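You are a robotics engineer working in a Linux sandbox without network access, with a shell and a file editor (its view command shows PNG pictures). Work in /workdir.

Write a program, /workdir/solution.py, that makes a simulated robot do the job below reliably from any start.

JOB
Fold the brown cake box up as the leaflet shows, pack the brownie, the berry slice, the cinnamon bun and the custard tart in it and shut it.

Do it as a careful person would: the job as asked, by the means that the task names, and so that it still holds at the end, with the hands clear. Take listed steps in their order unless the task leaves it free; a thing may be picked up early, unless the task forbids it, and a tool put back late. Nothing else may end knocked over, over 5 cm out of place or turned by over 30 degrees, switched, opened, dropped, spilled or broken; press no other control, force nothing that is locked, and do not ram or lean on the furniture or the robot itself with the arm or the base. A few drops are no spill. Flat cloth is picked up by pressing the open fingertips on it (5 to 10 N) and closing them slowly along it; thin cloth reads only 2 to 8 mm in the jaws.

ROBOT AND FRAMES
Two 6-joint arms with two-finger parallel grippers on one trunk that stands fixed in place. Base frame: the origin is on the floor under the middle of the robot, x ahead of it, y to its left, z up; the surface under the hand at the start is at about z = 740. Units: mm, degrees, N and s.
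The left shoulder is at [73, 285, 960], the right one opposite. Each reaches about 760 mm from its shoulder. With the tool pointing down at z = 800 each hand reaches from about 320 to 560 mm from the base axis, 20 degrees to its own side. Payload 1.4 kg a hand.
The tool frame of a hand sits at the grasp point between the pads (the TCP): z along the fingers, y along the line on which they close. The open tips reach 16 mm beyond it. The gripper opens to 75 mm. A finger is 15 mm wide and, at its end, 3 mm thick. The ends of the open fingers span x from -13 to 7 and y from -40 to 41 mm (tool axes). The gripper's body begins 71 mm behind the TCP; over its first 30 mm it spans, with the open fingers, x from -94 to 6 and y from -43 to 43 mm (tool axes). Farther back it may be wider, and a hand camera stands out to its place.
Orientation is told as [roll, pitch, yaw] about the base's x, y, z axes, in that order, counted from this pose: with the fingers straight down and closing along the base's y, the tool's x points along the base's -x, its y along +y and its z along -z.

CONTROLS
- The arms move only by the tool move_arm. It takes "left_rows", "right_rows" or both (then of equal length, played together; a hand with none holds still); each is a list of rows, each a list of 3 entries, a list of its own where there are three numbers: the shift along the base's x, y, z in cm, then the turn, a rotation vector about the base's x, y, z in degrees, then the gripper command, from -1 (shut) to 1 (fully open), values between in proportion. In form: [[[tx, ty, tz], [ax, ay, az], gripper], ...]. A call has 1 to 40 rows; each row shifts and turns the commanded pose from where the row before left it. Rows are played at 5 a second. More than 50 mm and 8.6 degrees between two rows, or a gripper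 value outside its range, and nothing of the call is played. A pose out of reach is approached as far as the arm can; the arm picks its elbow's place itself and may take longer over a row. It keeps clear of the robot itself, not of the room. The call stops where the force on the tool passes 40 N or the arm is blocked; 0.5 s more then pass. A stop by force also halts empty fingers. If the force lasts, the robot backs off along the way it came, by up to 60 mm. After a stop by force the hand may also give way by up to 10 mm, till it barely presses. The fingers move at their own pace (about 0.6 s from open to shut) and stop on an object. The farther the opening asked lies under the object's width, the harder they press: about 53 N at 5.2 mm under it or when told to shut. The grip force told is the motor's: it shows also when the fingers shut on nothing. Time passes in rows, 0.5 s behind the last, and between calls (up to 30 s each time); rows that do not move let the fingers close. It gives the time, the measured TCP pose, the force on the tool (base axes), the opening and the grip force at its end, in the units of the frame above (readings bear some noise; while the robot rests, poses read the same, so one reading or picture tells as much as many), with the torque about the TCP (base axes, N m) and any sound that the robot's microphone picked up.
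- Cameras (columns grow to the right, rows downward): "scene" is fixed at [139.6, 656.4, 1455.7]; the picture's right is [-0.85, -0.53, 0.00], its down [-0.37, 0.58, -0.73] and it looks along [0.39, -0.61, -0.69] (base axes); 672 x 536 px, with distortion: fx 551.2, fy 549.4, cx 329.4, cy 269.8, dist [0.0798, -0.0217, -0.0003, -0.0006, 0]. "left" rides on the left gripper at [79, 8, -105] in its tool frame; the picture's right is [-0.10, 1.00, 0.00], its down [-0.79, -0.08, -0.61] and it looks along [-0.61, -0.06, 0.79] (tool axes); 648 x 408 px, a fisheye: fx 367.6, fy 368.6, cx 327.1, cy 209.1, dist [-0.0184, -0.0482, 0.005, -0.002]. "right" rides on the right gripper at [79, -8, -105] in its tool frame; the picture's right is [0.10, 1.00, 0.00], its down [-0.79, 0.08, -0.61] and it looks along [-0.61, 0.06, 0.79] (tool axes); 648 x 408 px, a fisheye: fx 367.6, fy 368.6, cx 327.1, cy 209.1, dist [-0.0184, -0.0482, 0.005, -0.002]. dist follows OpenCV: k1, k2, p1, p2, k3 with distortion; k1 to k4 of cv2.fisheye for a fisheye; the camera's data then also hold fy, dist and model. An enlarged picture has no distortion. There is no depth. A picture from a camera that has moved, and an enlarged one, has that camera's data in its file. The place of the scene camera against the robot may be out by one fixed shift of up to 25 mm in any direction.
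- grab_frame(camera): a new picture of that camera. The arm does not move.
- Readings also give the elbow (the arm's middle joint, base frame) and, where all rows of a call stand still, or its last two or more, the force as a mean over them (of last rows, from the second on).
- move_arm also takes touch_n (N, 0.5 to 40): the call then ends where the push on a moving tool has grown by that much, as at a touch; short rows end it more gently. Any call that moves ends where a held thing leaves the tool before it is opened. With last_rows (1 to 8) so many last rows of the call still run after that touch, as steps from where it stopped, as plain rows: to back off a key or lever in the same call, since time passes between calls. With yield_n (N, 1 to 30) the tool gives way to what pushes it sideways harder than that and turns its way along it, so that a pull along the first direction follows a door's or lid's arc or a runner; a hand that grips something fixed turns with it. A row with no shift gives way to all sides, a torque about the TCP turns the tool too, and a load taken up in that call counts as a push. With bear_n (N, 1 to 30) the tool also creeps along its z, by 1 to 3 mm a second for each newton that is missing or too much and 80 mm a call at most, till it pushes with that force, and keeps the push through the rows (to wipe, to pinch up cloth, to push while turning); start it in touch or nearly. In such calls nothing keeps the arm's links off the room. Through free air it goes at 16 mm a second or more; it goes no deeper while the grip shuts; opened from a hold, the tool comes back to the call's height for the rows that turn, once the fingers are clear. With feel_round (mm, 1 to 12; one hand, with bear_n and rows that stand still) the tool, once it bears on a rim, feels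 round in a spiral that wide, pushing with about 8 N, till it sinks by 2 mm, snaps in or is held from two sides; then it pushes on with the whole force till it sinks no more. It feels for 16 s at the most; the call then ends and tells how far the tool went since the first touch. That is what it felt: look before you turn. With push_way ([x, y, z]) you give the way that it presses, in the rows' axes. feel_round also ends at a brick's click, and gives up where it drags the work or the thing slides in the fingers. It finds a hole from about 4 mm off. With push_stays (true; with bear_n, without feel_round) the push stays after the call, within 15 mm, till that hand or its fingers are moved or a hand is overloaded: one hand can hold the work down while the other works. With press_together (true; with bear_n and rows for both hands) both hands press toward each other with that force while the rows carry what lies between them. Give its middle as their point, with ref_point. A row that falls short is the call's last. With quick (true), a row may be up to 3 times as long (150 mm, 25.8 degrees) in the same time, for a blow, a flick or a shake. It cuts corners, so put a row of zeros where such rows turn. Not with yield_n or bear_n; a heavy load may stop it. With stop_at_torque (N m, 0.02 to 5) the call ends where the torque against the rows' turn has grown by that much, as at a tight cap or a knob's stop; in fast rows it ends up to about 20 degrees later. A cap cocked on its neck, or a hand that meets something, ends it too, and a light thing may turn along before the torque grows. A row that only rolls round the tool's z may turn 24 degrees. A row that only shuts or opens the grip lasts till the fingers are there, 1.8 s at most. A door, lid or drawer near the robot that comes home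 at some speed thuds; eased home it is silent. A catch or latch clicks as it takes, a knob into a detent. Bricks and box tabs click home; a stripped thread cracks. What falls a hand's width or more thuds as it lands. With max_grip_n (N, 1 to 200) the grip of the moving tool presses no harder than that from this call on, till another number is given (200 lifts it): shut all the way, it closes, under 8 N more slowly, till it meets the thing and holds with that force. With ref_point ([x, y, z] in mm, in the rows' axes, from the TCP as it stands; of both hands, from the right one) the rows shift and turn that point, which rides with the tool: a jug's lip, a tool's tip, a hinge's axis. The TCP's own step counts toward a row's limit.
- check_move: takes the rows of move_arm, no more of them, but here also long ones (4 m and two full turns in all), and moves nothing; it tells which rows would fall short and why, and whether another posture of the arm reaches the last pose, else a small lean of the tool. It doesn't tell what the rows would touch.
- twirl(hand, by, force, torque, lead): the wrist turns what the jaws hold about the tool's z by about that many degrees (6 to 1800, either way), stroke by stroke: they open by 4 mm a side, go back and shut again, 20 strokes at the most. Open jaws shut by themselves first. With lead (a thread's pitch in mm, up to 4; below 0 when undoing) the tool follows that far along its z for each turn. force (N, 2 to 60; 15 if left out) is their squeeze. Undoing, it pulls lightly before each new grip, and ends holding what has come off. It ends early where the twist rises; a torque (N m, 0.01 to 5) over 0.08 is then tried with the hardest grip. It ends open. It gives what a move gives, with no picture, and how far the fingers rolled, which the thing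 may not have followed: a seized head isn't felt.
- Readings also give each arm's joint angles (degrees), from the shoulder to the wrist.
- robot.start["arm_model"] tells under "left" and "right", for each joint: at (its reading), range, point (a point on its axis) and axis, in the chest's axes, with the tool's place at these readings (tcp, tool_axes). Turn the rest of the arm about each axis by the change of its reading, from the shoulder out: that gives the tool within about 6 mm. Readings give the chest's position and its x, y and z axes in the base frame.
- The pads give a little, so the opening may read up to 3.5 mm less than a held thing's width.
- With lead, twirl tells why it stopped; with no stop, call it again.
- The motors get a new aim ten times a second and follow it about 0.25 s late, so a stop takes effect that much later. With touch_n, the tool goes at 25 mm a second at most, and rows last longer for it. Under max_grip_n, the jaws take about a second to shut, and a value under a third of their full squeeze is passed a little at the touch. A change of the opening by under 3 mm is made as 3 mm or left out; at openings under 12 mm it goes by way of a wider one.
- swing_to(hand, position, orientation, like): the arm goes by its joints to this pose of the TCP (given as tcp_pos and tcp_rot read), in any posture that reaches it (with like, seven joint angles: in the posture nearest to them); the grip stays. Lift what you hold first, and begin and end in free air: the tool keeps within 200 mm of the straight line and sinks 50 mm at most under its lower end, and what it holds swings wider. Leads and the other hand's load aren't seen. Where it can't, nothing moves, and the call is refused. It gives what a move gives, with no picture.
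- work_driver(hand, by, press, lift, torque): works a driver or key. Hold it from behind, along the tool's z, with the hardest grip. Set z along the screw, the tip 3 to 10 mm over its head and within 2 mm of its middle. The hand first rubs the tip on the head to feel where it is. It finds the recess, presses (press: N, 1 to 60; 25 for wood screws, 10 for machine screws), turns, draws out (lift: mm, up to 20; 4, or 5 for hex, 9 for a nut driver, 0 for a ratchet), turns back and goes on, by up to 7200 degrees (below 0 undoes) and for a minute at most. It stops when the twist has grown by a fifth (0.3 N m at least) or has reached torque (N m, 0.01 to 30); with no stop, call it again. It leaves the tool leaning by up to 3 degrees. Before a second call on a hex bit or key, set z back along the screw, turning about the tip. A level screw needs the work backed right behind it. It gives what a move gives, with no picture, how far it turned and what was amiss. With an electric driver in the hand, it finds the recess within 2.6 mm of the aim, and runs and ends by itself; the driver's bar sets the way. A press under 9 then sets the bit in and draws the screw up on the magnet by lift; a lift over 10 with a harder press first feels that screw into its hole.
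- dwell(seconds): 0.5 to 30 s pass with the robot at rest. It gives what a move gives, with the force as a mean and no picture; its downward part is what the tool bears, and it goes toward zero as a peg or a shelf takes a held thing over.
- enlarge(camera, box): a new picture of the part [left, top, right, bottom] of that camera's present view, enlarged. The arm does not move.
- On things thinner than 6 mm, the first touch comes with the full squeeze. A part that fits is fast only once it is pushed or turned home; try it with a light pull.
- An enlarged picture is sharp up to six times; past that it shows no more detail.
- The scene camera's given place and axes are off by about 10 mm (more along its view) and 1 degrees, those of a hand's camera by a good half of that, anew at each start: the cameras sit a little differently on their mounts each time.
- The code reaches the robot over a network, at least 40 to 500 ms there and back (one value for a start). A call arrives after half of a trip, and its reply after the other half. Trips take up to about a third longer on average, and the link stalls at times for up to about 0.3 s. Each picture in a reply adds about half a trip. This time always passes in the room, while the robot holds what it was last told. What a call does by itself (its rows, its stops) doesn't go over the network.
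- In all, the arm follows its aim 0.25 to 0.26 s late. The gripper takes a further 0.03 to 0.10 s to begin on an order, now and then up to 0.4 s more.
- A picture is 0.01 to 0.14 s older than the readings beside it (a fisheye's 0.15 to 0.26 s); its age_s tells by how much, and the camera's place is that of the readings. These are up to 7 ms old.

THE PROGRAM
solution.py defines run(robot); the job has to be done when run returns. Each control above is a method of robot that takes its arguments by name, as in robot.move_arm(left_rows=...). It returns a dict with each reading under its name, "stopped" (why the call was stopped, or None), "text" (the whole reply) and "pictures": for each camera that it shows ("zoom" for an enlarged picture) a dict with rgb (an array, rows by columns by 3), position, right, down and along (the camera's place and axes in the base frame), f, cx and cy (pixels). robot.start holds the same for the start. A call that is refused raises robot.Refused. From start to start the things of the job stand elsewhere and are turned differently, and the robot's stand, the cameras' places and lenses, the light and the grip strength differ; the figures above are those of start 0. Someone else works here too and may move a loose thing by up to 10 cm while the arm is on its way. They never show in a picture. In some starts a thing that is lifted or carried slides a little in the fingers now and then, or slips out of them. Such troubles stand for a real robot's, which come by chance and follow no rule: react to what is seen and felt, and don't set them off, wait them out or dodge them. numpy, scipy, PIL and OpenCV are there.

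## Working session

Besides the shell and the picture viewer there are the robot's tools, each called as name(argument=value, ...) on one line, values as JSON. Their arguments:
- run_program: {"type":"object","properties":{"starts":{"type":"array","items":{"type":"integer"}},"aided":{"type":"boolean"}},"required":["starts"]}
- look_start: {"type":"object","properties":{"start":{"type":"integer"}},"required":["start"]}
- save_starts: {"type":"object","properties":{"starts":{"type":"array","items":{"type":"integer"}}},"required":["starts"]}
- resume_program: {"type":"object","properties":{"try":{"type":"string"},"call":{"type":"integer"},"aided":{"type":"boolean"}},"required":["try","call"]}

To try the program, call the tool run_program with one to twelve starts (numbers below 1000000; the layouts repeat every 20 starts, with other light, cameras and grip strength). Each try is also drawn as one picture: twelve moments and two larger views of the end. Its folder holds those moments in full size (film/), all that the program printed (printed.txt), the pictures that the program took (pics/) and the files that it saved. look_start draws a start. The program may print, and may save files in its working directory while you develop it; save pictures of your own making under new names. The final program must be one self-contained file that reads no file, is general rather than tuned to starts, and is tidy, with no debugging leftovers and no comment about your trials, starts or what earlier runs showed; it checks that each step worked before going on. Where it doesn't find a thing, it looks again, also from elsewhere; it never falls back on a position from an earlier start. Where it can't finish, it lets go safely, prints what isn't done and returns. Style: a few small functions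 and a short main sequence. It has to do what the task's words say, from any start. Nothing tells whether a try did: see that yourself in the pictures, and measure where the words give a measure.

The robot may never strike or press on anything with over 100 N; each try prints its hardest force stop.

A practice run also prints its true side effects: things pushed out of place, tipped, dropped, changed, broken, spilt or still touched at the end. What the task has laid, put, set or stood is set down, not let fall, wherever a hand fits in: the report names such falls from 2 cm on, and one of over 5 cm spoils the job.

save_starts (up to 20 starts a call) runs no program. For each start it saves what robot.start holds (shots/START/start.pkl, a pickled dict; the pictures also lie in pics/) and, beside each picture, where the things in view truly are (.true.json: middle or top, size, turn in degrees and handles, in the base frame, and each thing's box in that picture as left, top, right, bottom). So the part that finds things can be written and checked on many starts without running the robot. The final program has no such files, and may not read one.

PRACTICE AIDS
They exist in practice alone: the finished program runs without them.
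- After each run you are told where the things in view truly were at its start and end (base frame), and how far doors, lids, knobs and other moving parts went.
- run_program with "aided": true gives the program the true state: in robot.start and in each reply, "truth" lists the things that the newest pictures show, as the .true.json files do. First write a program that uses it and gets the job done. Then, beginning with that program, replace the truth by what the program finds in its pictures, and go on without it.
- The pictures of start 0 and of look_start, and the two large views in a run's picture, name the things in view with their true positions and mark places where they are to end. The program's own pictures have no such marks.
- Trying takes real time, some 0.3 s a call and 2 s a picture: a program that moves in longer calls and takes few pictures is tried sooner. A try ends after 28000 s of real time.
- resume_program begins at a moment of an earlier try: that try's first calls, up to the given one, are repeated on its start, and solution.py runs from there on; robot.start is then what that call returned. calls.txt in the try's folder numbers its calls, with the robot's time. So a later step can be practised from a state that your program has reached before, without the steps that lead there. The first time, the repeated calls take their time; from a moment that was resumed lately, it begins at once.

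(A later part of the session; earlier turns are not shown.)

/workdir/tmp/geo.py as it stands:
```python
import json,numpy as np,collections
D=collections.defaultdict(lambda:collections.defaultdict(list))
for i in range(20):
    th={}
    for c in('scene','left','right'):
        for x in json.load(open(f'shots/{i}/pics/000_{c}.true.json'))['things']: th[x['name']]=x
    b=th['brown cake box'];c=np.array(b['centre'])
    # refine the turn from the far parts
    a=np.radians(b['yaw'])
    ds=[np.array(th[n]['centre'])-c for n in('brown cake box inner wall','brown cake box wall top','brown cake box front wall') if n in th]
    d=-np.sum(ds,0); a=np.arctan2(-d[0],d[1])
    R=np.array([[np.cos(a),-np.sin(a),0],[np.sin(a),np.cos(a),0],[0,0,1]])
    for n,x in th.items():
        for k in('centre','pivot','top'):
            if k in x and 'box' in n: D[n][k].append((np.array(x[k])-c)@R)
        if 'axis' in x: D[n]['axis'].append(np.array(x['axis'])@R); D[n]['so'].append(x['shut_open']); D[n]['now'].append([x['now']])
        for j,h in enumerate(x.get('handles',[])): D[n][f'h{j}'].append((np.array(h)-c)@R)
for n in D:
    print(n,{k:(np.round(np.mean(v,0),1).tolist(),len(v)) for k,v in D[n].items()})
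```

```bash
cd /workdir && cat d2/geo.py d2/arm.py d2/blank.py
```

```text
import re

import cv2
import numpy as np
from scipy.spatial.transform import Rotation

X, Y, Z = np.eye(3)
DOWN = np.diag([-1.0, 1.0, -1.0])
inv = np.linalg.inv


def unit(v):
    return np.asarray(v, float) / (np.linalg.norm(v, axis=-1, keepdims=True) + 1e-12)


def pose(p=(0, 0, 0), R=np.eye(3)):
    T = np.eye(4)
    T[:3, :3], T[:3, 3] = R, p
    return T


def rot(axis, deg):
    return cv2.Rodrigues(unit(axis) * np.radians(deg))[0]


def hinge(at, axis, deg):
    """The motion that turns things about a line."""
    R = rot(axis, deg)
    return pose(np.asarray(at, float) - R @ at, R)


def twist(x):
    """The small motion given by a shift (mm) and a rotation vector (degrees)."""
    return pose(x[:3], cv2.Rodrigues(np.radians(x[3:6]))[0])


def untwist(T):
    return np.r_[T[:3, 3], Rotation.from_matrix(T[:3, :3]).as_rotvec(degrees=True)]


def apply(T, P):
    return np.asarray(P, float) @ T[:3, :3].T + T[:3, 3]


def camera_pose(pic):
    return pose(pic['position'], np.column_stack([pic['right'], pic['down'], pic['along']]))


def project(pic, P):
    """Pixels of points given in the camera's axes."""
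    k, r = pic['dist'], np.hypot(P[..., 0], P[..., 1]) + 1e-9
    if pic['model'] == 'fisheye':
        t = np.minimum(np.arctan2(r, P[..., 2]), 1.3)
        d = t * (1 + k[0] * t**2 + k[1] * t**4 + k[2] * t**6 + k[3] * t**8)
    else:
        t = r / np.maximum(P[..., 2], r / 1.3)
        d = t * (1 + k[0] * t**2 + k[1] * t**4 + k[4] * t**6)
    return P[..., :2] * (d / r)[..., None] * [pic['f'], pic['fy']] + [pic['cx'], pic['cy']]


def rays(pic, uv):
    """Unit rays, in the camera's axes, through these pixels."""
    t = np.linspace(0, 1.28 if pic['model'] == 'fisheye' else 0.9, 300)
    reach = (project(pic, np.c_[np.sin(t), 0 * t, np.cos(t)])[:, 0] - pic['cx']) / pic['f']
    xy = (np.asarray(uv, float) - [pic['cx'], pic['cy']]) / [pic['f'], pic['fy']]
    r = np.linalg.norm(xy, axis=-1, keepdims=True) + 1e-9
    a = np.interp(r, np.maximum.accumulate(reach), t)
    return np.concatenate([xy / r * np.sin(a), np.cos(a)], -1)


def sample(img, uv):
    uv = np.asarray(uv, np.float32)
    flat = uv.reshape(len(uv), -1, 2)
    out = cv2.remap(img, flat[..., 0], flat[..., 1], cv2.INTER_LINEAR, borderMode=cv2.BORDER_REPLICATE)
    return out.reshape(uv.shape[:-1] + img.shape[2:])


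def along(line, step):
    """Evenly spaced points on a polyline, and its direction at each."""
    pts, ways = [], []
    for a, b in zip(line[:-1], line[1:]):
        n = max(1, round(np.linalg.norm(b - a) / step))
        pts += [a + (b - a) * (i + 0.5) / n for i in range(n)]
        ways += [unit(b - a)] * n
    return np.array(pts), np.array(ways)


def image_normals(pic, P, ways):
    uv = project(pic, P)
    t = project(pic, P + 0.1 * ways) - uv
    return uv, t[:, ::-1] * [1, -1] / (np.linalg.norm(t, axis=1, keepdims=True) + 1e-12)


def best_step(response, s):
    """Place and height of the peak in each row, where nearer peaks count for more."""
    i = np.argmax((response * (1 - 0.4 * np.abs(s) / s[-1]))[:, 1:-1], axis=1) + 1
    a, b, c = (response[np.arange(len(i)), i + k] for k in (-1, 0, 1))
    return s[i] + np.clip((a - c) / np.minimum(2 * (a - 2 * b + c), -1e-6), -1, 1), b


# ---------------------------------------------------------------- the arms

SIDE = {'left': 1, 'right': -1}
OTHER = {'left': 'right', 'right': 'left'}
LOW, HIGH = np.array([-148, -88, 2, -88, 2, -118.0]), np.array([173, 118, 175, 88, 178, 118.0])
STIFFNESS = np.array([4000, 6000, 6000, 350, 330, 200.0])  # N mm a degree
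UPPER, FORE, CRANK, WRIST = 264.0, 245.0, 60.0, 74.0
TCP = np.array([44.0, 0, 166.3])


def chain(hand, q):
    """The tool's pose, and a point and the axis of each joint."""
    s, q = SIDE[hand], np.radians(q)
    e = np.array([np.cos(q[0]), -s * np.sin(q[0]), 0])
    n, foot = np.array([-e[1], e[0], 0]), np.array([60.0, 300.0 * s, 960.0])
    upper, fore, crank, d, up = (np.sin(a) * e + np.cos(a) * Z for a in (q[1], q[1] + q[2], q[1] + q[2] - np.pi / 2, q[1:4].sum(), q[1:4].sum() - np.pi / 2))
    shoulder = foot + 20 * e
    elbow = shoulder + UPPER * upper
    wrist = elbow + FORE * fore + CRANK * crank
    centre, b = wrist + WRIST * d, s * (q[4] - np.pi / 2)
    z = np.cos(b) * d + np.sin(b) * n
    y0 = np.cos(b) * n - np.sin(b) * d
    y, x = np.cos(q[5]) * y0 - s * np.sin(q[5]) * up, -np.cos(q[5]) * up - s * np.sin(q[5]) * y0
    R = np.column_stack([x, y, z])
    return pose(centre + R @ TCP, R), np.array([foot, shoulder, elbow, wrist, centre, centre]), np.array([-s * Z, n, n, n, s * up, -s * z])


def fk(hand, q):
    return chain(hand, q)[0]


def ik(hand, T):
    """The joint angles for a pose of the tool; NaN where it is out of reach."""
    s, R = SIDE[hand], T[:3, :3]
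    w = T[:3, 3] - R @ TCP - [60, 300 * s, 960]
    turn = np.arctan2(w[1], w[0])
    e, n = np.array([np.cos(turn), np.sin(turn), 0]), np.array([-np.sin(turn), np.cos(turn), 0])
    pitch, b = np.arctan2(-R[2, 2], R[:, 2] @ e), np.arcsin(np.clip(R[:, 2] @ n, -1, 1))
    pitch += 2 * np.pi * (pitch < -2)
    d, up = np.cos(pitch) * e - np.sin(pitch) * Z, np.sin(pitch) * e + np.cos(pitch) * Z
    r, h = (w - WRIST * d) @ e - 20, w[2] - WRIST * d[2]
    far, fore = np.hypot(r, h), np.hypot(FORE, CRANK)
    if not 30 < far < UPPER + fore - 1:
        return np.full(6, np.nan)
    a1 = np.arctan2(h, r) + np.arccos((UPPER**2 + far**2 - fore**2) / (2 * UPPER * far))
    a2 = np.arctan2(h - UPPER * np.sin(a1), r - UPPER * np.cos(a1)) - np.arctan2(CRANK, FORE)
    roll = np.arctan2(R[:, 1] @ up, R[:, 1] @ (np.cos(b) * n - np.sin(b) * d))
    return np.degrees([-s * turn, np.pi / 2 - a1, a1 - a2, pitch + a2, np.pi / 2 + s * b, -s * roll])


def torques(hand, q, force, at):
    """Joint torques (N mm) for a force at a point of the tool."""
    T, points, axes = chain(hand, q)
    return np.cross(axes, apply(T, at) - points) @ force


def hand_balls(hand, width):
    """Balls (x, y, z, radius) that cover the gripper, in the tool's frame."""
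    finger = np.array([[0, 1.5, 12, 5], [-6, 2.5, 0, 9], [-8, 4, -18, 12], [-6, 9, -40, 14], [-30, 7, -38, 13], [-8, 11, -60, 16], [-38, 10, -60, 15], [-70, 8, -64, 14]])
    half = np.vstack([finger + [0, width / 2, 0, 0], [[x, 28, -88, 24] for x in (-12, -45, -78)]])
    middle = [[-44, 0, z, 33] for z in (-115, -145, -170)] + [[-88, 0, -115, 22], [79, 8 * SIDE[hand], -108, 22], [45, 0, -125, 12], [12, 0, -135, 12]]
    return np.vstack([half, half * [1, -1, 1, 1], middle])


def balls(hand, q, width):
    """Balls that cover the gripper and the arm, in the base frame."""
    T, (_, shoulder, elbow, wrist, centre, _), axes = chain(hand, q)
    b, up = hand_balls(hand, width), SIDE[hand] * axes[4]
    b[:, :3] = apply(T, b[:, :3])
    links = [centre + 45 * up, (centre + wrist) / 2 + 25 * up, *np.linspace(wrist, elbow, 6), *np.linspace(elbow, shoulder, 5)[1:4]]
    return np.vstack([b, np.c_[links, [36, 34, 40] + [42] * 8]])


def gap(a, b):
    return (np.linalg.norm(a[:, None, :3] - b[None, :, :3], axis=2) - a[:, None, 3] - b[None, :, 3]).min()


def chest_gap(b):
    beyond = np.maximum(0, np.maximum([-100, -440, 780] - b[:-3, :3], b[:-3, :3] - [160, 440, 838]))
    return (np.linalg.norm(beyond, axis=1) - b[:-3, 3]).min()


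def margin(q):
    """Degrees to the nearest end of a joint's range."""
    return np.nan_to_num(np.minimum(q - LOW, HIGH - q).min(), nan=-99)


# ---------------------------------------------------------------- the box
# The box's frame lies on the table under the middle of its floor: x toward the right side, y toward the lid.

CARD = 3.0


def blank_panels():
    """name: (parent, a point of the crease, the crease's axis, outline) on the flat blank."""
    def both(*half):
        return list(half) + [(-u, v) for u, v in half[::-1]]

    panels = {'floor': (None, None, None, both((86.5, -91.5), (86.5, 91.5))),
              'front': ('floor', (0, -91.5), -X, both((87.9, -142.5), (87.9, -91.5))),
              'rim': ('front', (0, -142.5), -X, both((83.7, -149.5), (83.7, -142.5))),
              'inner': ('rim', (0, -149.5), -X, both((80.9, -197.1), (83.5, -149.5))),
              'back': ('floor', (0, 91.5), X, both((86.6, 91.5), (86.6, 142.8))),
              'lid': ('back', (0, 142.8), X, both((82.8, 142.8), (82.8, 315.8))),
              'tuck': ('lid', (0, 315.8), X, both((77.3, 315.8), (65.9, 358.5)))}
    ear = [(90, 88.3), (135.8, 88.3), (135.8, 127.3), (125.4, 147), (90, 147)]
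    wing = [(82.3, 148.9), (91.7, 151), (100.7, 156.6), (108.6, 166.7), (125.5, 196.6), (125.5, 292.4), (82.3, 309.1)]
    for s in (-1, 1):
        def mirror(outline, t=1):
            return [(s * u, t * v) for u, v in outline][::s * t]

        side = mirror([(86.5, -88.3), (137.7, -88.3), (137.7, 88.3), (86.5, 88.3)])
        panels['side', s] = ('floor', (s * 86.5, 0), -s * Y, side)
        panels['ear', s, -1] = (('side', s), (0, -88.3), -X, mirror(ear, -1))
        panels['ear', s, 1] = (('side', s), (0, 88.3), X, mirror(ear))
        panels['wing', s] = ('lid', (s * 82.3, 0), -s * Y, mirror(wing))
        panels['tab', s] = ('inner', (0, -197.1), -X, mirror([(32.1, -199.9), (63.3, -199.9), (64.8, -197.1), (30.2, -197.1)]))
    return panels


PANELS = blank_panels()


def folded(angles):
    """For each panel the motion that takes it from the flat blank to its place at these crease angles."""
    places = {}
    for name, (parent, at, axis, _) in PANELS.items():
        places[name] = places[parent] @ hinge([*at, CARD / 2], axis, angles.get(name, 0)) if parent else np.eye(4)
    return places


def panel_shape(outline):
    """A panel's bounding planes, and points and directions along its edges."""
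    o = np.array(outline + outline[:1], float)
    out = np.array([unit([b[1] - a[1], a[0] - b[0], 0]) for a, b in zip(o, o[1:])])
    planes = np.vstack([np.c_[out, -(out[:, :2] * o[:-1]).sum(1)], [[0, 0, 1, -CARD]], [[0, 0, -1, 0]] * (9 - len(o))])
    edges = [along(np.c_[o, np.full(len(o), z)], 7) for z in (0, CARD)]
    return planes, np.vstack([e[0] for e in edges]), np.vstack([e[1] for e in edges])


SHAPES = {name: panel_shape(panel[3]) for name, panel in PANELS.items()}
EDGE_OWNER = np.concatenate([[i] * len(shape[1]) for i, shape in enumerate(SHAPES.values())])
EDGE_POINTS, EDGE_WAYS = (np.vstack([shape[k] for shape in SHAPES.values()]) for k in (1, 2))


def cast(places, directions):
    """Distance to the first card that each ray from the origin meets, and that card's normal."""
    planes = np.array([SHAPES[name][0] @ inv(T) for name, T in places.items()], np.float32)
    slope = np.einsum('nk,pfk->npf', directions.astype(np.float32), planes[..., :3])
    t = -planes[..., 3] / np.where(np.abs(slope) < 1e-9, 1e-9, slope)
    entries = np.where(slope < 0, t, -np.inf)
    near = entries.max(2)
    near[(near > np.where(slope < 0, np.inf, t).min(2)) | (near < 0)] = np.inf
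    n, first = np.arange(len(near)), near.argmin(1)
    return near[n, first], planes[first, entries[n, first].argmax(1), :3]


def edge_points(places, which=slice(None)):
    T = np.array(list(places.values()))[EDGE_OWNER[which]]
    return np.einsum('nij,nj->ni', T[:, :3, :3], EDGE_POINTS[which]) + T[:, :3, 3], np.einsum('nij,nj->ni', T[:, :3, :3], EDGE_WAYS[which])


def family(name):
    """A panel and all that hang on it."""
    return [name] + [n for child, panel in PANELS.items() if panel[0] == name for n in family(child)]


def owned_by(names):
    return np.isin(EDGE_OWNER, [list(PANELS).index(name) for name in names])


def visible_edges(pic, places):
    """The edge points that show in a picture: index, pixel, normal, and whether they lie on the box's outline."""
    P, ways = edge_points(places)
    uv, n = image_normals(pic, P, ways)
    rows, cols = pic['rgb'].shape[:2]
    i = np.flatnonzero((uv > 3).all(1) & (uv < [cols - 4, rows - 4]).all(1) & (P[:, 2] > 0.35 * np.linalg.norm(P, axis=1)))
    i = i[pic['clear'][uv[i, 1].astype(int), uv[i, 0].astype(int)]]
    far = np.linalg.norm(P[i], axis=1)
    i = i[cast(places, P[i] / far[:, None])[0] > far - 0.7]
    if not len(i):
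        return i, uv[i], n[i], i > 0
    (da, na), (db, nb) = (cast(places, rays(pic, uv[i] + s * n[i])) for s in (0.7, -0.7))
    wide = [np.isinf(cast(places, rays(pic, uv[i] + s * n[i]))[0]) for s in (4, -4)]
    outline = (np.isinf(da) & wide[0] & np.isfinite(db)) | (np.isinf(db) & wide[1] & np.isfinite(da))
    n[i[np.isinf(db)]] *= -1
    inside = np.isfinite(da + db) & ~wide[0] & ~wide[1] & (np.abs(np.minimum(da, 1e6) - np.minimum(db, 1e6)) > 8)
    keep = outline | inside
    return i[keep], uv[i[keep]], n[i[keep]], outline[keep]
```

```bash
cd /workdir && cat d2/lib.py
```

```text
# ---------------------------------------------------------------- a hand at work

class Stance:
    """A hand's way of working in a frame that rides with the box: its fingers close along the frame's x, its camera
    lies toward c * y, and it leans toward the camera. Pad 1 is the one at larger x, pad -1 the other, 0 their middle."""

    def __init__(self, rig, hand, local, c, lean):
        self.rig, self.hand, self.local, self.c, self.lean = rig, hand, local, c, lean

    def frame(self):
        return self.rig.belief.box() @ self.local

    def corner(self, pad, width):
        return np.array([np.interp(self.lean, [-5, 5], [-5, 6.5]), self.c * pad * width / 2, 16])

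    def pose(self, point, pad=0, width=0, tilt=0):
        """The tool's pose with that pad's tip at the point, the hand tilted toward smaller x."""
        R = rot(Y, -tilt) @ rot(X, -self.c * self.lean) @ np.column_stack([self.c * Y, self.c * X, -Z])
        return self.frame() @ pose(np.asarray(point, float) - R @ self.corner(pad, width), R)

    def stop(self, point, pad=0, width=0, tilt=0, force=(0, 0, 0), opening=None):
        aim = self.rig.aim(self.hand, self.pose(point, pad, width, tilt), self.frame()[:3, :3] @ force, self.corner(pad, width))
        return aim, width if opening is None else opening

    def go(self, *stops, **options):
        return self.rig.play({self.hand: stops}, **options)

    def width(self):
        return self.rig.width(self.hand)

    def tip(self, pad=0):
        return apply(inv(self.frame()) @ self.rig.tool(self.hand), self.corner(pad, self.width()))

    def tilt(self):
        across = self.c * self.frame()[:3, :3].T @ self.rig.tool(self.hand)[:3, 1]
        return np.degrees(np.arcsin(across[2]))

    def push(self):
        """The force with which the hand pushes."""
        return -np.array(self.rig.last[self.hand + '_ft_force']) @ self.frame()[:3, :3]

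    def land(self, point, pad, width, tilt):
        """Sets a fingertip down lightly on what lies at about this point."""
        self.go(self.stop(np.add(point, 12 * Z), pad, width, tilt), self.stop(np.add(point, 2 * Z), pad, width, tilt), step=15, max_grip_n=200)
        for _ in range(6):
            self.go(self.stop([*point[:2], min(self.tip(pad)[2], point[2] + 5)], pad, width, tilt, -6 * Z))
            if self.push()[2] < -3.5:
                break

    def share(self):
        """How much of the hand's push pad -1 bears, by the torque at the wrist."""
        R, last = self.rig.reading(self.hand)[:3, :3], self.rig.last
        force, moment = np.array(last[self.hand + '_ft_force']) @ R, 1000 * np.array(last[self.hand + '_moment']) @ R
        return np.clip(0.5 - self.c * (moment[0] + 16 * force[1]) / min(force[2], -5) / self.width(), 0, 1)

    def balls(self, key):
        return balls(self.hand, ik(self.hand, self.pose(*key)), key[2])

    def room(self, keys, things):
        """The least room, in mm, that the arm has at these (point, pad, width, tilt); a degree of a joint counts as 3."""
        least = np.inf
        for key in keys:
            q = ik(self.hand, self.pose(*key))
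            if margin(q) < 0:
                return -99 + margin(q)
            b = balls(self.hand, q, key[2])
            body = b[b[:, 3] > 12]
            least = min(least, 3 * margin(q), 2 * (q[2] - 30), chest_gap(b), gap(b, things), (body[:, 2] - body[:, 3]).min() - TABLE + 10)
        return least

    def tell(self, what):
        r, h = self.rig.last, self.hand
        print(what, h[0], self.tip(-1), self.tip(1), 'w%.1f/%.0fN' % (r[h + '_width'], r[h + '_gripper_force']), 'F', np.round(-np.array(r[h + '_ft_force']) @ self.frame()[:3, :3]), tstr())


def crease_frame(name, offset=0):
    """A frame under a flat flap's crease, with x toward its free edge."""
    _, at, axis, _ = PANELS[name]
    return pose(np.array([*at, 0]) + offset * np.abs(axis), np.column_stack([np.cross(Z, axis), -axis, Z]))


def obstacles(rig, but=()):
    """Balls on what stands about, and on the box's raised panels but those named."""
    P = apply(rig.belief.box(), edge_points(folded(rig.belief.angles()))[0])
    P = P[(P[:, 2] > TABLE + 9) & ~owned_by(but)][::2]
    return np.vstack([np.c_[P, np.zeros(len(P))], [[0, 0, 0, 0]]])


def choose(rig, hands, frames, postures, keys, things):
    """The stance with most room at these keys; of equals, that with the earliest (c, lean)."""
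    stances = [(Stance(rig, hand, local, *posture), i) for i, posture in enumerate(postures) for hand in hands for local in frames]
    best = max(stances, key=lambda s: min(s[0].room(keys, things), 30) - s[1] / 2)[0]
    print('stance', best.hand, best.local[:2, 3], best.c, best.lean, 'room %.0f' % best.room(keys, things))
    return best


def either_way(*leans):
    return [(c, lean) for lean in leans for c in (-1, 1)]


def rise(rig, hand, height=130):
    T = rig.tool(hand)
    if T[2, 3] < TABLE + height - 20:
        rig.go(hand, pose(Z * (TABLE + height - T[2, 3])) @ T, step=30, max_grip_n=200)


def arrive(h, key):
    """Swings the hand over to a key, by way of poses high above the box."""
    rig, T = h.rig, h.pose(*key)
    rise(rig, h.hand)
    rig.swing(h.hand, pose(Z * max(0, TABLE + 130 - T[2, 3])) @ T, key[2])
    h.go(h.stop(*key), step=25)


def park(rig, hand):
    rise(rig, hand)
    rig.swing(hand, pose([330, 430 * SIDE[hand], 930], DOWN))


def pin(rig, hand, spots, things):
    """Holds the box down with shut fingers on one of these spots."""
    keys = [([0, 0, 90], 0, 0, 0), ([0, 0, 3], 0, 0, 0)]
    h = choose(rig, [hand], [pose([*spot, 0], rot(Z, turn)) for spot in spots for turn in range(0, 360, 30)], [(1, 15), (1, 30), (1, -15), (1, 0)], keys, things)
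    arrive(h, keys[0])
    h.land([0, 0, 3], 0, 0, 0)
    h.go(h.stop(h.tip(), force=-16 * Z), step=8)
    return h


# ---------------------------------------------------------------- folding

PRESS, BIAS, GRIP = 22, 3, 12


def bite(h, name, reach, inside, tilt, shut=0):
    """One fingertip holds the card down inside a crease; the other pad takes the flap's edge, and the hand tilts."""
    def heel(width):
        return apply(inv(h.frame()) @ h.rig.tool(h.hand), h.corner(-1, width + 6))

    h.land([26 - inside, 0, 2], -0.3, 75, -3)
    s = ''
    for i in range(7):
        h.go(h.stop(h.tip(-0.3), -0.3, 75, np.clip(h.tilt(), -5.5, 0), -min(PRESS, 14 + 8 * i) * Z), step=8)
        s += '%.1f ' % h.share()
        if i and 0.35 < h.share() < 0.9:
            break
    s += 'F%.0f,%.0f t%.1f ' % (*h.push()[::2], h.tilt())
    h.rig.grip(h.hand, shut, max_grip_n=GRIP, wait=4)
    s += 'w%.0f/%.0f sh%.1f a%.0f |' % (h.width(), h.rig.last[h.hand + '_gripper_force'], h.share(), tang(name))
    level, at = h.tilt(), heel(h.width())
    for turn, to in ((0.6, level + 3), (2, 8), (2, 16), (2, 24), (3, 36), (3, 50)):
        if h.width() > shut + 2 and level < tilt:
            level, at[2] = min(to, tilt), heel(h.width())[2]
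            h.go(h.stop(at, -1, h.width() + 6, level, (-BIAS, 0, -PRESS), shut), turn=turn)
            s += ' %.0f(%.0f,%.0f;%.0f,%.0f)' % (tang(name), h.tip(-1)[0], h.width(), *h.push()[::2])
    h.rig.grip(h.hand, shut, max_grip_n=25, wait=3)
    s += ' + %.0f(%.0f)' % (tang(name), h.width())
    if shut:
        h.go(h.stop([shut - inside, 0, 6], 1, shut, 6, (0, 0, -12)), h.stop([-inside, 0, 3], -1, shut, level, -6 * Z), turn=4)
    held = h.width()
    at, widths = heel(held), [held, *np.arange(held, 75, 8), 75, 75]
    h.go(*[h.stop(at, -1, w + 6, level, -6 * Z, lag) for w, lag in zip(widths[1:], widths)], h.stop(at + 10 * Z, -1, 81, min(level, 15), opening=75), step=20, max_grip_n=200)
    print(s, 'rest %.0f' % tang(name))
    return held


def fold_flap(rig, name, hands, offsets, reach, enough, flatten=False, tilt=50):
    inside = 70 - reach
    keys = [([-inside - 10, 0, 95], -1, 75, 0), ([-inside, 0, 3], -1, 75, -3), ([5 - inside, 0, 3], -1, 55, tilt), ([-5, 0, 3], -1, 10, tilt)]
    h = choose(rig, hands, [crease_frame(name, o) for o in offsets], either_way(15, 25, 0, -10), keys, obstacles(rig))
    arrive(h, keys[0])
    rig.look(h.hand, shifted=5)
    for _ in range(6):
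        flat = flatten and tang(name) > 60
        bite(h, name, reach, 48 if flat else inside, 20 if flat else tilt, 22 if flat else 0)
        h.go(h.stop(*keys[0]), step=25)
        rig.look(h.hand, shifted=8, crease=name)
        if tang(name) > enough:
            break
    return h


def fold_ear(rig, s, t):
    """The inner finger sweeps the ear round while the outer one comes to stand behind the wall; then they pinch."""
    name, y = ('ear', s, t), s * t
    sweep = [([2 - 42 * np.sin(a), y * (92 + 42 * np.cos(a)), 22], -1, 75, 0) for a in np.radians([0, 30, 60, 90, 115])]
    keys = [([34, y * 134, 90], -1, 75, 0), ([34, y * 134, 22], -1, 75, 0), *sweep, ([-26, y * 58, 22], -1, 55, 0), ([0, y * 52, 22], 0, 16, 0)]
    hand = 'left' if t > 0 else 'right'
    things = obstacles(rig, family(('side', s)))
    h = choose(rig, [hand], [crease_frame(('side', s))], [(y, 32), (-y, -15), (-y, -25), (y, 20), (-y, -5)], keys, things)
    arm = np.vstack([h.balls(key) for key in keys[::2]]) + [0, 0, 0, 35]
    p = pin(rig, OTHER[hand], [(u, -t * v) for u in (-40, 0, 40) for v in (120, 170)], np.vstack([obstacles(rig), arm]))
    arrive(h, keys[0])
    rig.look(hand, shifted=5)
    h.go(*[h.stop(*key) for key in keys[1:-2]], step=12); h.tell('swept')
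    h.go(*[h.stop(*key) for key in keys[-2:]], step=6, wait=2); h.tell('pinch')
    h.go(h.stop([-8, y * 52, 22], 0, 60), h.stop([-8, y * 40, 22], 0, 75), h.stop([-8, y * 40, 95], 0, 75), step=12)
    rig.belief.loosen(('side', s), 4)
    rig.belief.expect(name, 85, 10)
    rig.look(hand, shifted=3, crease=name)
    rise(rig, p.hand)


def roll_front(rig):
    def key(front, top, width, tilt):
        inner = inv(crease_frame('front')) @ folded({'front': front, 'rim': top / 2, 'inner': top / 2})['inner']
        return apply(inner, [0, -181, -1]), -1, width, tilt

    keys = [([125, 0, 70], -1, 0, -30), ([118, 0, 4], -1, 0, -45), ([92, 0, 3], -1, 0, -45), key(15, 10, 0, -45), key(40, 15, 0, -40), key(70, 20, 0, -30), key(95, 20, 0, -20),
            key(95, 60, 30, -20), key(93, 90, 50, -15), key(92, 120, 46, -10), key(90, 150, 32, 0), key(90, 180, 10, 0)]
    h = choose(rig, ['right'], [crease_frame('front')], either_way(0, 10, -10, 20), keys, obstacles(rig, [('ear', s, -1) for s in (-1, 1)] + family('front')))
    arm = np.vstack([h.balls(key) for key in keys[5:]]) + [0, 0, 0, 35]
    p = pin(rig, 'left', [(u, v) for u in (-25, 0, 25) for v in (10, 30, 50)], np.vstack([obstacles(rig), arm]))
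    arrive(h, keys[0])
    rig.look('right', shifted=5)
    for k in keys[1:]:
        h.go(h.stop(*k), step=10, turn=4); h.tell('')
    rig.grip('right', 0, max_grip_n=30, wait=5); h.tell('pinch')
    h.go(h.stop([-3, 0, 22], 0, 45), h.stop([-3, 0, 110], 0, 45), step=15, max_grip_n=200); h.tell('free')
    rig.look('right')
```

```bash
cd /workdir && cat d2/eye.py d2/belief.py d2/rig.py
```

```text
# ---------------------------------------------------------------- seeing

FINGER = [np.array([[6, 22.3, -46], [6.3, 17.8, -36], [5.3, 7.75, -9], [6.4, 2.8, 14]]), np.array([[6.5, 2, 15.3], [6.5, 0.8, 15.3]]),
          np.array([[4.5, 0, 16], [-5, 0, 16], [-18, 0.1, 2], [-37.3, 1.3, -20]])]


def prepare(pic):
    """Adds a picture's brightness and its brownness."""
    rgb = cv2.GaussianBlur(pic['rgb'].astype(np.float32), (0, 0), 0.8)
    pic['grey'], pic['brown'] = rgb.mean(2), rgb[..., 0] - rgb[..., 2]
    pic['clear'] = np.ones(rgb.shape[:2], bool)
    return pic


def finger_outline(width):
    parts = [along(line, step) for line, step in zip(FINGER, (3, 0.3, 2.5))]
    P, ways = np.vstack([p[0] for p in parts]) + [0, width / 2, 0], np.vstack([p[1] for p in parts])
    return np.vstack([P, P * [1, -1, 1]]), np.vstack([-ways, ways * [1, -1, 1]])


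def solve(residuals, x, information, rounds=2, soft=1.0):
    """Robust Gauss-Newton steps on residuals(x), with x expected near zero; gives x and its information."""
    for _ in range(rounds):
        r = residuals(x)
        J = np.column_stack([(residuals(x + d) - r) * 100 for d in np.eye(len(x)) / 100])
        step = np.zeros(len(x))
        for _ in range(6):
            w = 1 / (1 + ((r + J @ step) / soft)**2)
            H = J.T * w @ J * GRAIN / soft**2 + information
            step = -np.linalg.solve(H, J.T @ (w * r) * GRAIN / soft**2 + information @ x)
        x = x + step
    return x, H


GRAIN = 0.3


def camera_in_hand(pic, mount, width):
    """Where the camera truly sits in the tool's frame, from the fingers' outline; and the share of it that was found."""
    P, ways = finger_outline(width)

    def seen(x):
        T = inv(mount @ twist(x))
        return image_normals(pic, apply(T, P), ways @ T[:3, :3].T)

    n = seen(np.zeros(6))[1]
    shifts = np.stack(np.meshgrid(*[np.arange(-21, 22, 1.5)] * 3), -1).reshape(-1, 3)
    uv, light = project(pic, apply(inv(mount), P[::2]) - shifts[:, None]), np.log(cv2.GaussianBlur(pic['grey'], (0, 0), 1.5) + 10)
    contrast = np.clip(sample(light, uv + 3 * n[::2]) - sample(light, uv - 3 * n[::2]), -0.5, 0.5).sum(1)
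    x = np.r_[shifts[contrast.argmax()], 0, 0, 0]
    for reach in (6, 4, 3):
        (uv, n), s = seen(x), np.arange(-reach - 1, reach + 2.0)
        profile = sample(pic['grey'], uv[:, None] + s[:, None] * n[:, None])
        offset, height = best_step(profile[:, 2:] - profile[:, :-2], s[1:-1])
        goal, good = uv + offset[:, None] * n, height > 8
        x, _ = solve(lambda x: ((seen(x)[0] - goal) * n).sum(1)[good], x, np.diag(1 / np.array([8, 8, 8, 0.4, 0.4, 0.4])**2), soft=reach / 10)
    return mount @ twist(x), np.mean(good & (np.abs(((seen(x)[0] - goal) * n).sum(1)) < 0.7))


def hide_gripper(pic, mount, width):
    """Marks the part of a hand camera's picture that its own gripper covers."""
    covered = np.zeros(pic['grey'].shape, np.uint8)
    finger = np.vstack([FINGER[0], FINGER[2], [[-80, 0, -68], [7, 0, -72], [7, 25, -72], [7, 25, -58]]]) + [0, width / 2, 0]
    palm = np.array([[x, y, z] for x, z in ((9, -66), (9, -100), (-90, -70)) for y in np.linspace(-45, 45, 7)])
    for part in (finger, finger * [1, -1, 1], palm):
        cv2.fillConvexPoly(covered, cv2.convexHull(project(pic, apply(inv(mount), part)).astype(np.int32)), 1)
    pic['clear'] = cv2.dilate(covered, np.ones((7, 7), np.uint8)) == 0


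def find_edges(pic, places, reach, skip):
    """Looks across each of the box's expected edges for the real one: index, pixel found, normal; and how many were sought."""
    i, uv, n, outline = visible_edges(pic, places)
    use = (outline | (reach <= 12)) & ~owned_by(skip)[i]
    i, uv, n, outline = i[use], uv[use], n[use], outline[use]
    if not len(i):
        return i, uv, n, 0
    s = np.arange(-reach - 3, reach + 4.0)
    at = uv[:, None] + s[:, None] * n[:, None]
    grey, brown = (sum(sample(pic[k], at + d * n[:, None, ::-1] * [1, -1]) for d in (-1.5, 0, 1.5)) / 3 for k in ('grey', 'brown'))
    tint, before, after = brown / (grey + 10), slice(0, -6), slice(6, None)
    drop = (brown[:, 2:-4] - brown[:, 4:-2]) * (tint[:, before] > 0.25) * (tint[:, after] < 0.25) * (grey[:, after] > 0.5 * grey[:, before])
    change = np.abs(grey[:, 2:-4] - grey[:, 4:-2]) * (tint[:, before] > 0.25) * (tint[:, after] > 0.25)
    offset, height = best_step(np.where(outline[:, None], drop, change), s[3:-3])
    goal = uv + offset[:, None] * n
    good = (height > 5) & (sample(pic['clear'].astype(np.float32), goal)[:] > 0.9)
    return i[good], goal[good], n[good], len(i)


# ---------------------------------------------------------------- what is known

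CREASES = [name for name in PANELS if name != 'floor' and name[0] != 'tab']
SLACK = np.array([1.3, 1.3, 1.3, 0.3, 0.3, 0.3])
TABLE = 740.0


class Belief:
    """One Gaussian over the errors of the arms and the scene camera, the box's place and its crease angles."""

    def __init__(self):
        spreads = {'box': [150, 150, 4, 0.2, 0.2, 30], 'scene': [15, 15, 15, 1, 1, 1], **{name: [0.05] for name in CREASES}}
        for hand in SIDE:
            spreads[hand], spreads[hand, 'slack'] = [1, 1, 1, 2, 2, 2, 5, 5, 3], SLACK
        ends = np.cumsum([len(s) for s in spreads.values()])
        self.at = {name: np.arange(end - len(s), end) for (name, s), end in zip(spreads.items(), ends)}
        self.mean, self.cov = np.zeros(ends[-1]), np.diag(np.concatenate(list(spreads.values()))**2)
        self.mean[self.at['box'][:3]] = 380, 120, TABLE

    def box(self, m=None):
        return twist((self.mean if m is None else m)[self.at['box']])

    def angles(self, m=None):
        return {name: (self.mean if m is None else m)[self.at[name][0]] for name in CREASES}

    def spread(self, name):
        return np.sqrt(np.diag(self.cov)[self.at[name]])

    def error(self, hand, q):
        """The matrix that gives, from the mean, how far the tool truly lies from its reading at these joint angles."""
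        T, points, axes = chain(hand, q)
        A = np.zeros((6, len(self.mean)))
        shift = np.vstack([np.radians(np.cross(axes, T[:3, 3] - points)), np.eye(3)])
        A[:, self.at[hand]] = np.hstack([shift @ T[:3, :3], np.vstack([axes, np.zeros((3, 3))]) @ T[:3, :3]]).T
        A[:, self.at[hand, 'slack']] = np.eye(6)
        return A

    def loosen(self, name, spread, keep=1.0):
        i = self.at[name]
        self.mean[i] *= keep
        self.cov[i] *= keep
        self.cov[:, i] *= keep
        self.cov[i, i] += np.square(spread)

    def expect(self, crease, angle, spread):
        self.loosen(crease, spread, keep=0)
        self.mean[self.at[crease]] = angle

    def places(self, m, camera):
        T = inv(camera(m)) @ self.box(m)
        return {name: T @ place for name, place in folded(self.angles(m)).items()}

    def fit(self, pic, camera, start, reaches, skip=()):
        """Fits the box's edges to a picture; camera(mean) is its pose. Gives mean, covariance, edges matched and sought."""
        x, H = start - self.mean, inv(self.cov)
        for reach in reaches:
            i, goal, n, sought = find_edges(pic, self.places(self.mean + x, camera), reach, skip)

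            def residuals(x):
                return ((project(pic, edge_points(self.places(self.mean + x, camera), i)[0]) - goal) * n).sum(1)

            if len(i) < 10:
                return self.mean, self.cov, 0, max(sought, 1)
            x, H = solve(residuals, x, inv(self.cov), rounds=1, soft=max(reach / 5, 0.7))
        return self.mean + x, inv(H), int((np.abs(residuals(x)) < 1.2).sum()), sought

    def search(self, pic, camera, span):
        """The mean with the box shifted and turned to where its outline best parts brown from not brown."""
        places, view = self.places(self.mean, camera), inv(camera(self.mean))
        P, ways = edge_points(places, slice(None, None, 9))
        P = np.vstack([P + s * unit(np.cross(ways, P)) for s in (-11, 11)])
        card = np.isfinite(cast(places, unit(P))[0])
        P, weight = apply(inv(places['floor']), P), np.where(card, 1 / card.sum(), -0.7 / (~card).sum())
        tint = pic['brown'] / (pic['grey'] + 10)
        score = np.where(pic['clear'], np.where((tint > 0.25) & (tint < 0.9), 1, -1), 0).astype(np.float32)
        score = np.pad(cv2.GaussianBlur(score, (0, 0), 3), 1)
        shifts = np.stack(np.meshgrid(*[np.arange(-span, span + 1, 10.0)] * 2, [0]), -1).reshape(-1, 3)
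        best = (-np.inf, None)
        for turn in range(-48, 49, 4):
            m = self.mean.copy()
            m[self.at['box'][5]] += turn
            fits = sample(score, project(pic, apply(view, apply(self.box(m), P) + shifts[:, None])) + 1) @ weight
            m[self.at['box'][:3]] += shifts[fits.argmax()]
            best = max(best, (fits.max(), m), key=lambda b: b[0])
        return best[1]

    def scan(self, pic, camera, mean, crease, angles):
        """Of these angles of a crease, the one that best explains what is brown and how it is shaded."""
        options = [self.places(np.where(np.arange(len(mean)) == self.at[crease][0], a, mean), camera) for a in angles]
        uv = np.vstack([project(pic, edge_points(places, owned_by(family(crease)))[0]) for places in options[::3]])
        swept = cv2.fillConvexPoly(np.zeros(pic['grey'].shape, np.uint8), cv2.convexHull(uv.astype(np.int32)), 1)
        rows, cols = np.nonzero(cv2.dilate(swept, np.ones((9, 9), np.uint8)) & pic['clear'])
        if len(rows) < 200:
            return mean[self.at[crease][0]]
        rows, cols = np.random.default_rng(0).permutation(np.c_[rows, cols])[:2500].T
        sight, light = rays(pic, np.c_[cols, rows]), np.log(pic['grey'][rows, cols] + 10)
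        brown, costs = pic['brown'][rows, cols] > 0.25 * (pic['grey'][rows, cols] + 10), []
        for places in options:
            far, normal = cast(places, sight)
            card, face = np.isfinite(far), np.round(normal @ [5, 11, 17])
            shades = [light[card & brown & (face == f)] for f in np.unique(face[card & brown])]
            costs.append((card != brown).sum() + sum(np.minimum(np.abs(s - np.median(s)), 0.4).sum() * 2 for s in shades))
        return angles[np.argmin(costs)]


# ---------------------------------------------------------------- the robot

TIP = np.array([0, 0, 16.0])


class Trouble(Exception):
    """A step did not work."""


class Rig:
    """The robot, moved by where its hands truly are."""

    def __init__(self, robot):
        self.robot, self.last, self.belief = robot, robot.start, Belief()
        self.command = {hand: self.reading(hand) for hand in SIDE}
        self.opening = {hand: 75.0 for hand in SIDE}
        self.told = {hand: inv(self.reading(hand)) @ camera_pose(robot.start['pictures'][hand]) for hand in SIDE}
        self.mount, self.looked_from = {}, dict(self.command)

    def reading(self, hand):
        return pose(self.last[hand + '_tcp_pos'], Rotation.from_euler('xyz', self.last[hand + '_tcp_rot'], degrees=True).as_matrix() @ DOWN)

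    def joints(self, hand):
        return np.delete(np.array(self.last[hand + '_joint angles'], float), 2)

    def width(self, hand):
        return min(75.0, self.last[hand + '_width'])

    def tool(self, hand):
        """Where the tool truly is."""
        return self.reading(hand) @ twist(self.belief.error(hand, self.joints(hand)) @ self.belief.mean)

    def joints_for(self, hand, T):
        q = ik(hand, T)
        for _ in range(2):
            if np.isnan(q[0]):
                raise Trouble(f'the {hand} hand cannot reach {T[:3, 3].round()}')
            q = ik(hand, T @ inv(twist(self.belief.error(hand, q) @ self.belief.mean)))
        if np.isnan(q[0]):
            raise Trouble(f'the {hand} hand cannot reach {T[:3, 3].round()}')
        return q

    def aim(self, hand, T, force=None, at=TIP):
        """The pose to command so that the soft arm comes to T, pushing with that force at that point of the tool."""
        q = self.joints_for(hand, T)
        return fk(hand, q if force is None else q + torques(hand, q, force, at) / STIFFNESS)

    def steps(self, hand, way, step, turn):
        """Divides a list of (commanded pose, opening) into rows' worth."""
        steps, last = [], self.command[hand]
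        for T, opening in way:
            shift, spin = T[:3, 3] - last[:3, 3], untwist(T @ inv(last))[3:]
            n = int(max(np.linalg.norm(shift) / step, np.linalg.norm(spin) / turn)) + 1
            steps += [(pose(last[:3, 3] + shift * i / n, twist(np.r_[0, 0, 0, spin * i / n])[:3, :3] @ last[:3, :3]), opening) for i in range(1, n + 1)]
            last = T
        return steps

    def row(self, hand, T, opening):
        shift, spin = T[:3, 3] - self.command[hand][:3, 3], untwist(T @ inv(self.command[hand]))[3:]
        self.command[hand], self.opening[hand] = T, opening
        return [(shift / 10).tolist(), spin.tolist(), float(np.clip(opening / 37.5 - 1, -1, 1))]

    def play(self, ways, step=40, turn=8, wait=0, **options):
        """Moves one hand or both along their ways; false if that was stopped."""
        while ways:
            steps = {hand: self.steps(hand, way, step, turn) for hand, way in ways.items()}
            count = max(map(len, steps.values())) + wait
            steps = {hand: s + s[-1:] * (count - len(s)) for hand, s in steps.items()}
            self.last = self.robot.move_arm(**{hand + '_rows': [self.row(hand, *s) for s in steps[hand][:40]] for hand in steps}, **options)
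            note(self, ways)
            played, stopped = 40, self.last['stopped']
            if stopped:
                self.command.update({hand: self.reading(hand) for hand in ways})
                if 'left the tool' not in str(stopped):
                    return False
                played = int(re.search(r'stopped in row (\d+)', self.last['text'])[1]) - 1
            ways, wait = {hand: s[played:] for hand, s in steps.items() if s[played:]}, 0
        return True

    def go(self, hand, T, opening=None, force=None, at=TIP, **options):
        return self.play({hand: [(self.aim(hand, T, force, at), self.opening[hand] if opening is None else opening)]}, **options)

    def grip(self, hand, opening, **options):
        return self.play({hand: [(self.command[hand], opening)]}, **options)

    def settle(self, hand, T, within=0.8):
        """Takes up what the joints' friction leaves of a move through free air."""
        for _ in range(4):
            if np.linalg.norm(apply(self.tool(hand), TIP) - apply(T, TIP)) < within:
                break
            q = ik(hand, self.command[hand]) + self.joints_for(hand, T) - ik(hand, self.reading(hand))
            if np.isnan(q[0]) or not self.play({hand: [(fk(hand, q), self.opening[hand])]}):
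                break

    def swing(self, hand, T, opening=None):
        """Goes to a pose by turning all joints evenly."""
        q0, q1 = self.joints(hand), self.joints_for(hand, T)
        n = int(np.abs((q1 - q0) / [4.5, 4.5, 5, 7, 7, 7]).max()) + 1
        return self.play({hand: [(fk(hand, q0 + (q1 - q0) * (i + 1) / n), self.opening[hand] if opening is None else opening) for i in range(n)]}, step=48, turn=8.4)

    def picture(self, name):
        """A new picture, and the function that gives its camera's true pose from the belief's mean."""
        self.last = {**self.last, **self.robot.grab_frame(camera=name)}
        pic = prepare(self.last['pictures'][name])
        if name == 'scene':
            return pic, lambda m: camera_pose(pic) @ twist(m[self.belief.at['scene']])
        if name not in self.mount:
            self.mount[name], share = camera_in_hand(pic, self.told[name], self.width(name))
        hide_gripper(pic, self.mount[name], self.width(name))
        read, error = camera_pose(pic) @ inv(self.told[name]), self.belief.error(name, self.joints(name))
        moved = untwist(inv(self.looked_from[name]) @ read)
        keep = 0.9 * np.exp(-np.linalg.norm(moved / [150, 150, 150, 40, 40, 40]))
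        self.belief.loosen((name, 'slack'), SLACK * np.sqrt(1 - keep**2), keep)
        self.looked_from[name] = read
        return pic, lambda m: read @ twist(error @ m) @ self.mount[name]

    def look(self, name, shifted=2.0, span=0, crease=None, angles=range(0, 125, 4)):
        """Brings the belief up to date with a picture of the box, which may have shifted, and have one crease at a new angle."""
        pic, camera = self.picture(name)
        belief = self.belief
        belief.loosen('box', np.array([1, 1, 0, 0, 0, 0.4]) * shifted)
        start = belief.search(pic, camera, span) if span else belief.mean
        reaches = (40, 25, 12, 6, 3) if span or shifted > 4 else (20, 12, 6, 3)
        if crease:
            start, reaches = belief.fit(pic, camera, start, reaches, family(crease))[0].copy(), (10, 6, 3)
            start[belief.at[crease]] = angle = belief.scan(pic, camera, start, crease, angles)
            belief.expect(crease, angle, 5)
        mean, cov, matched, sought = belief.fit(pic, camera, start, reaches)
        good = matched > 25 and matched > 0.5 * sought
        if good:
            belief.mean, belief.cov = mean, cov
        noted(self, name, pic, camera, mean, matched, sought)
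        return good
```

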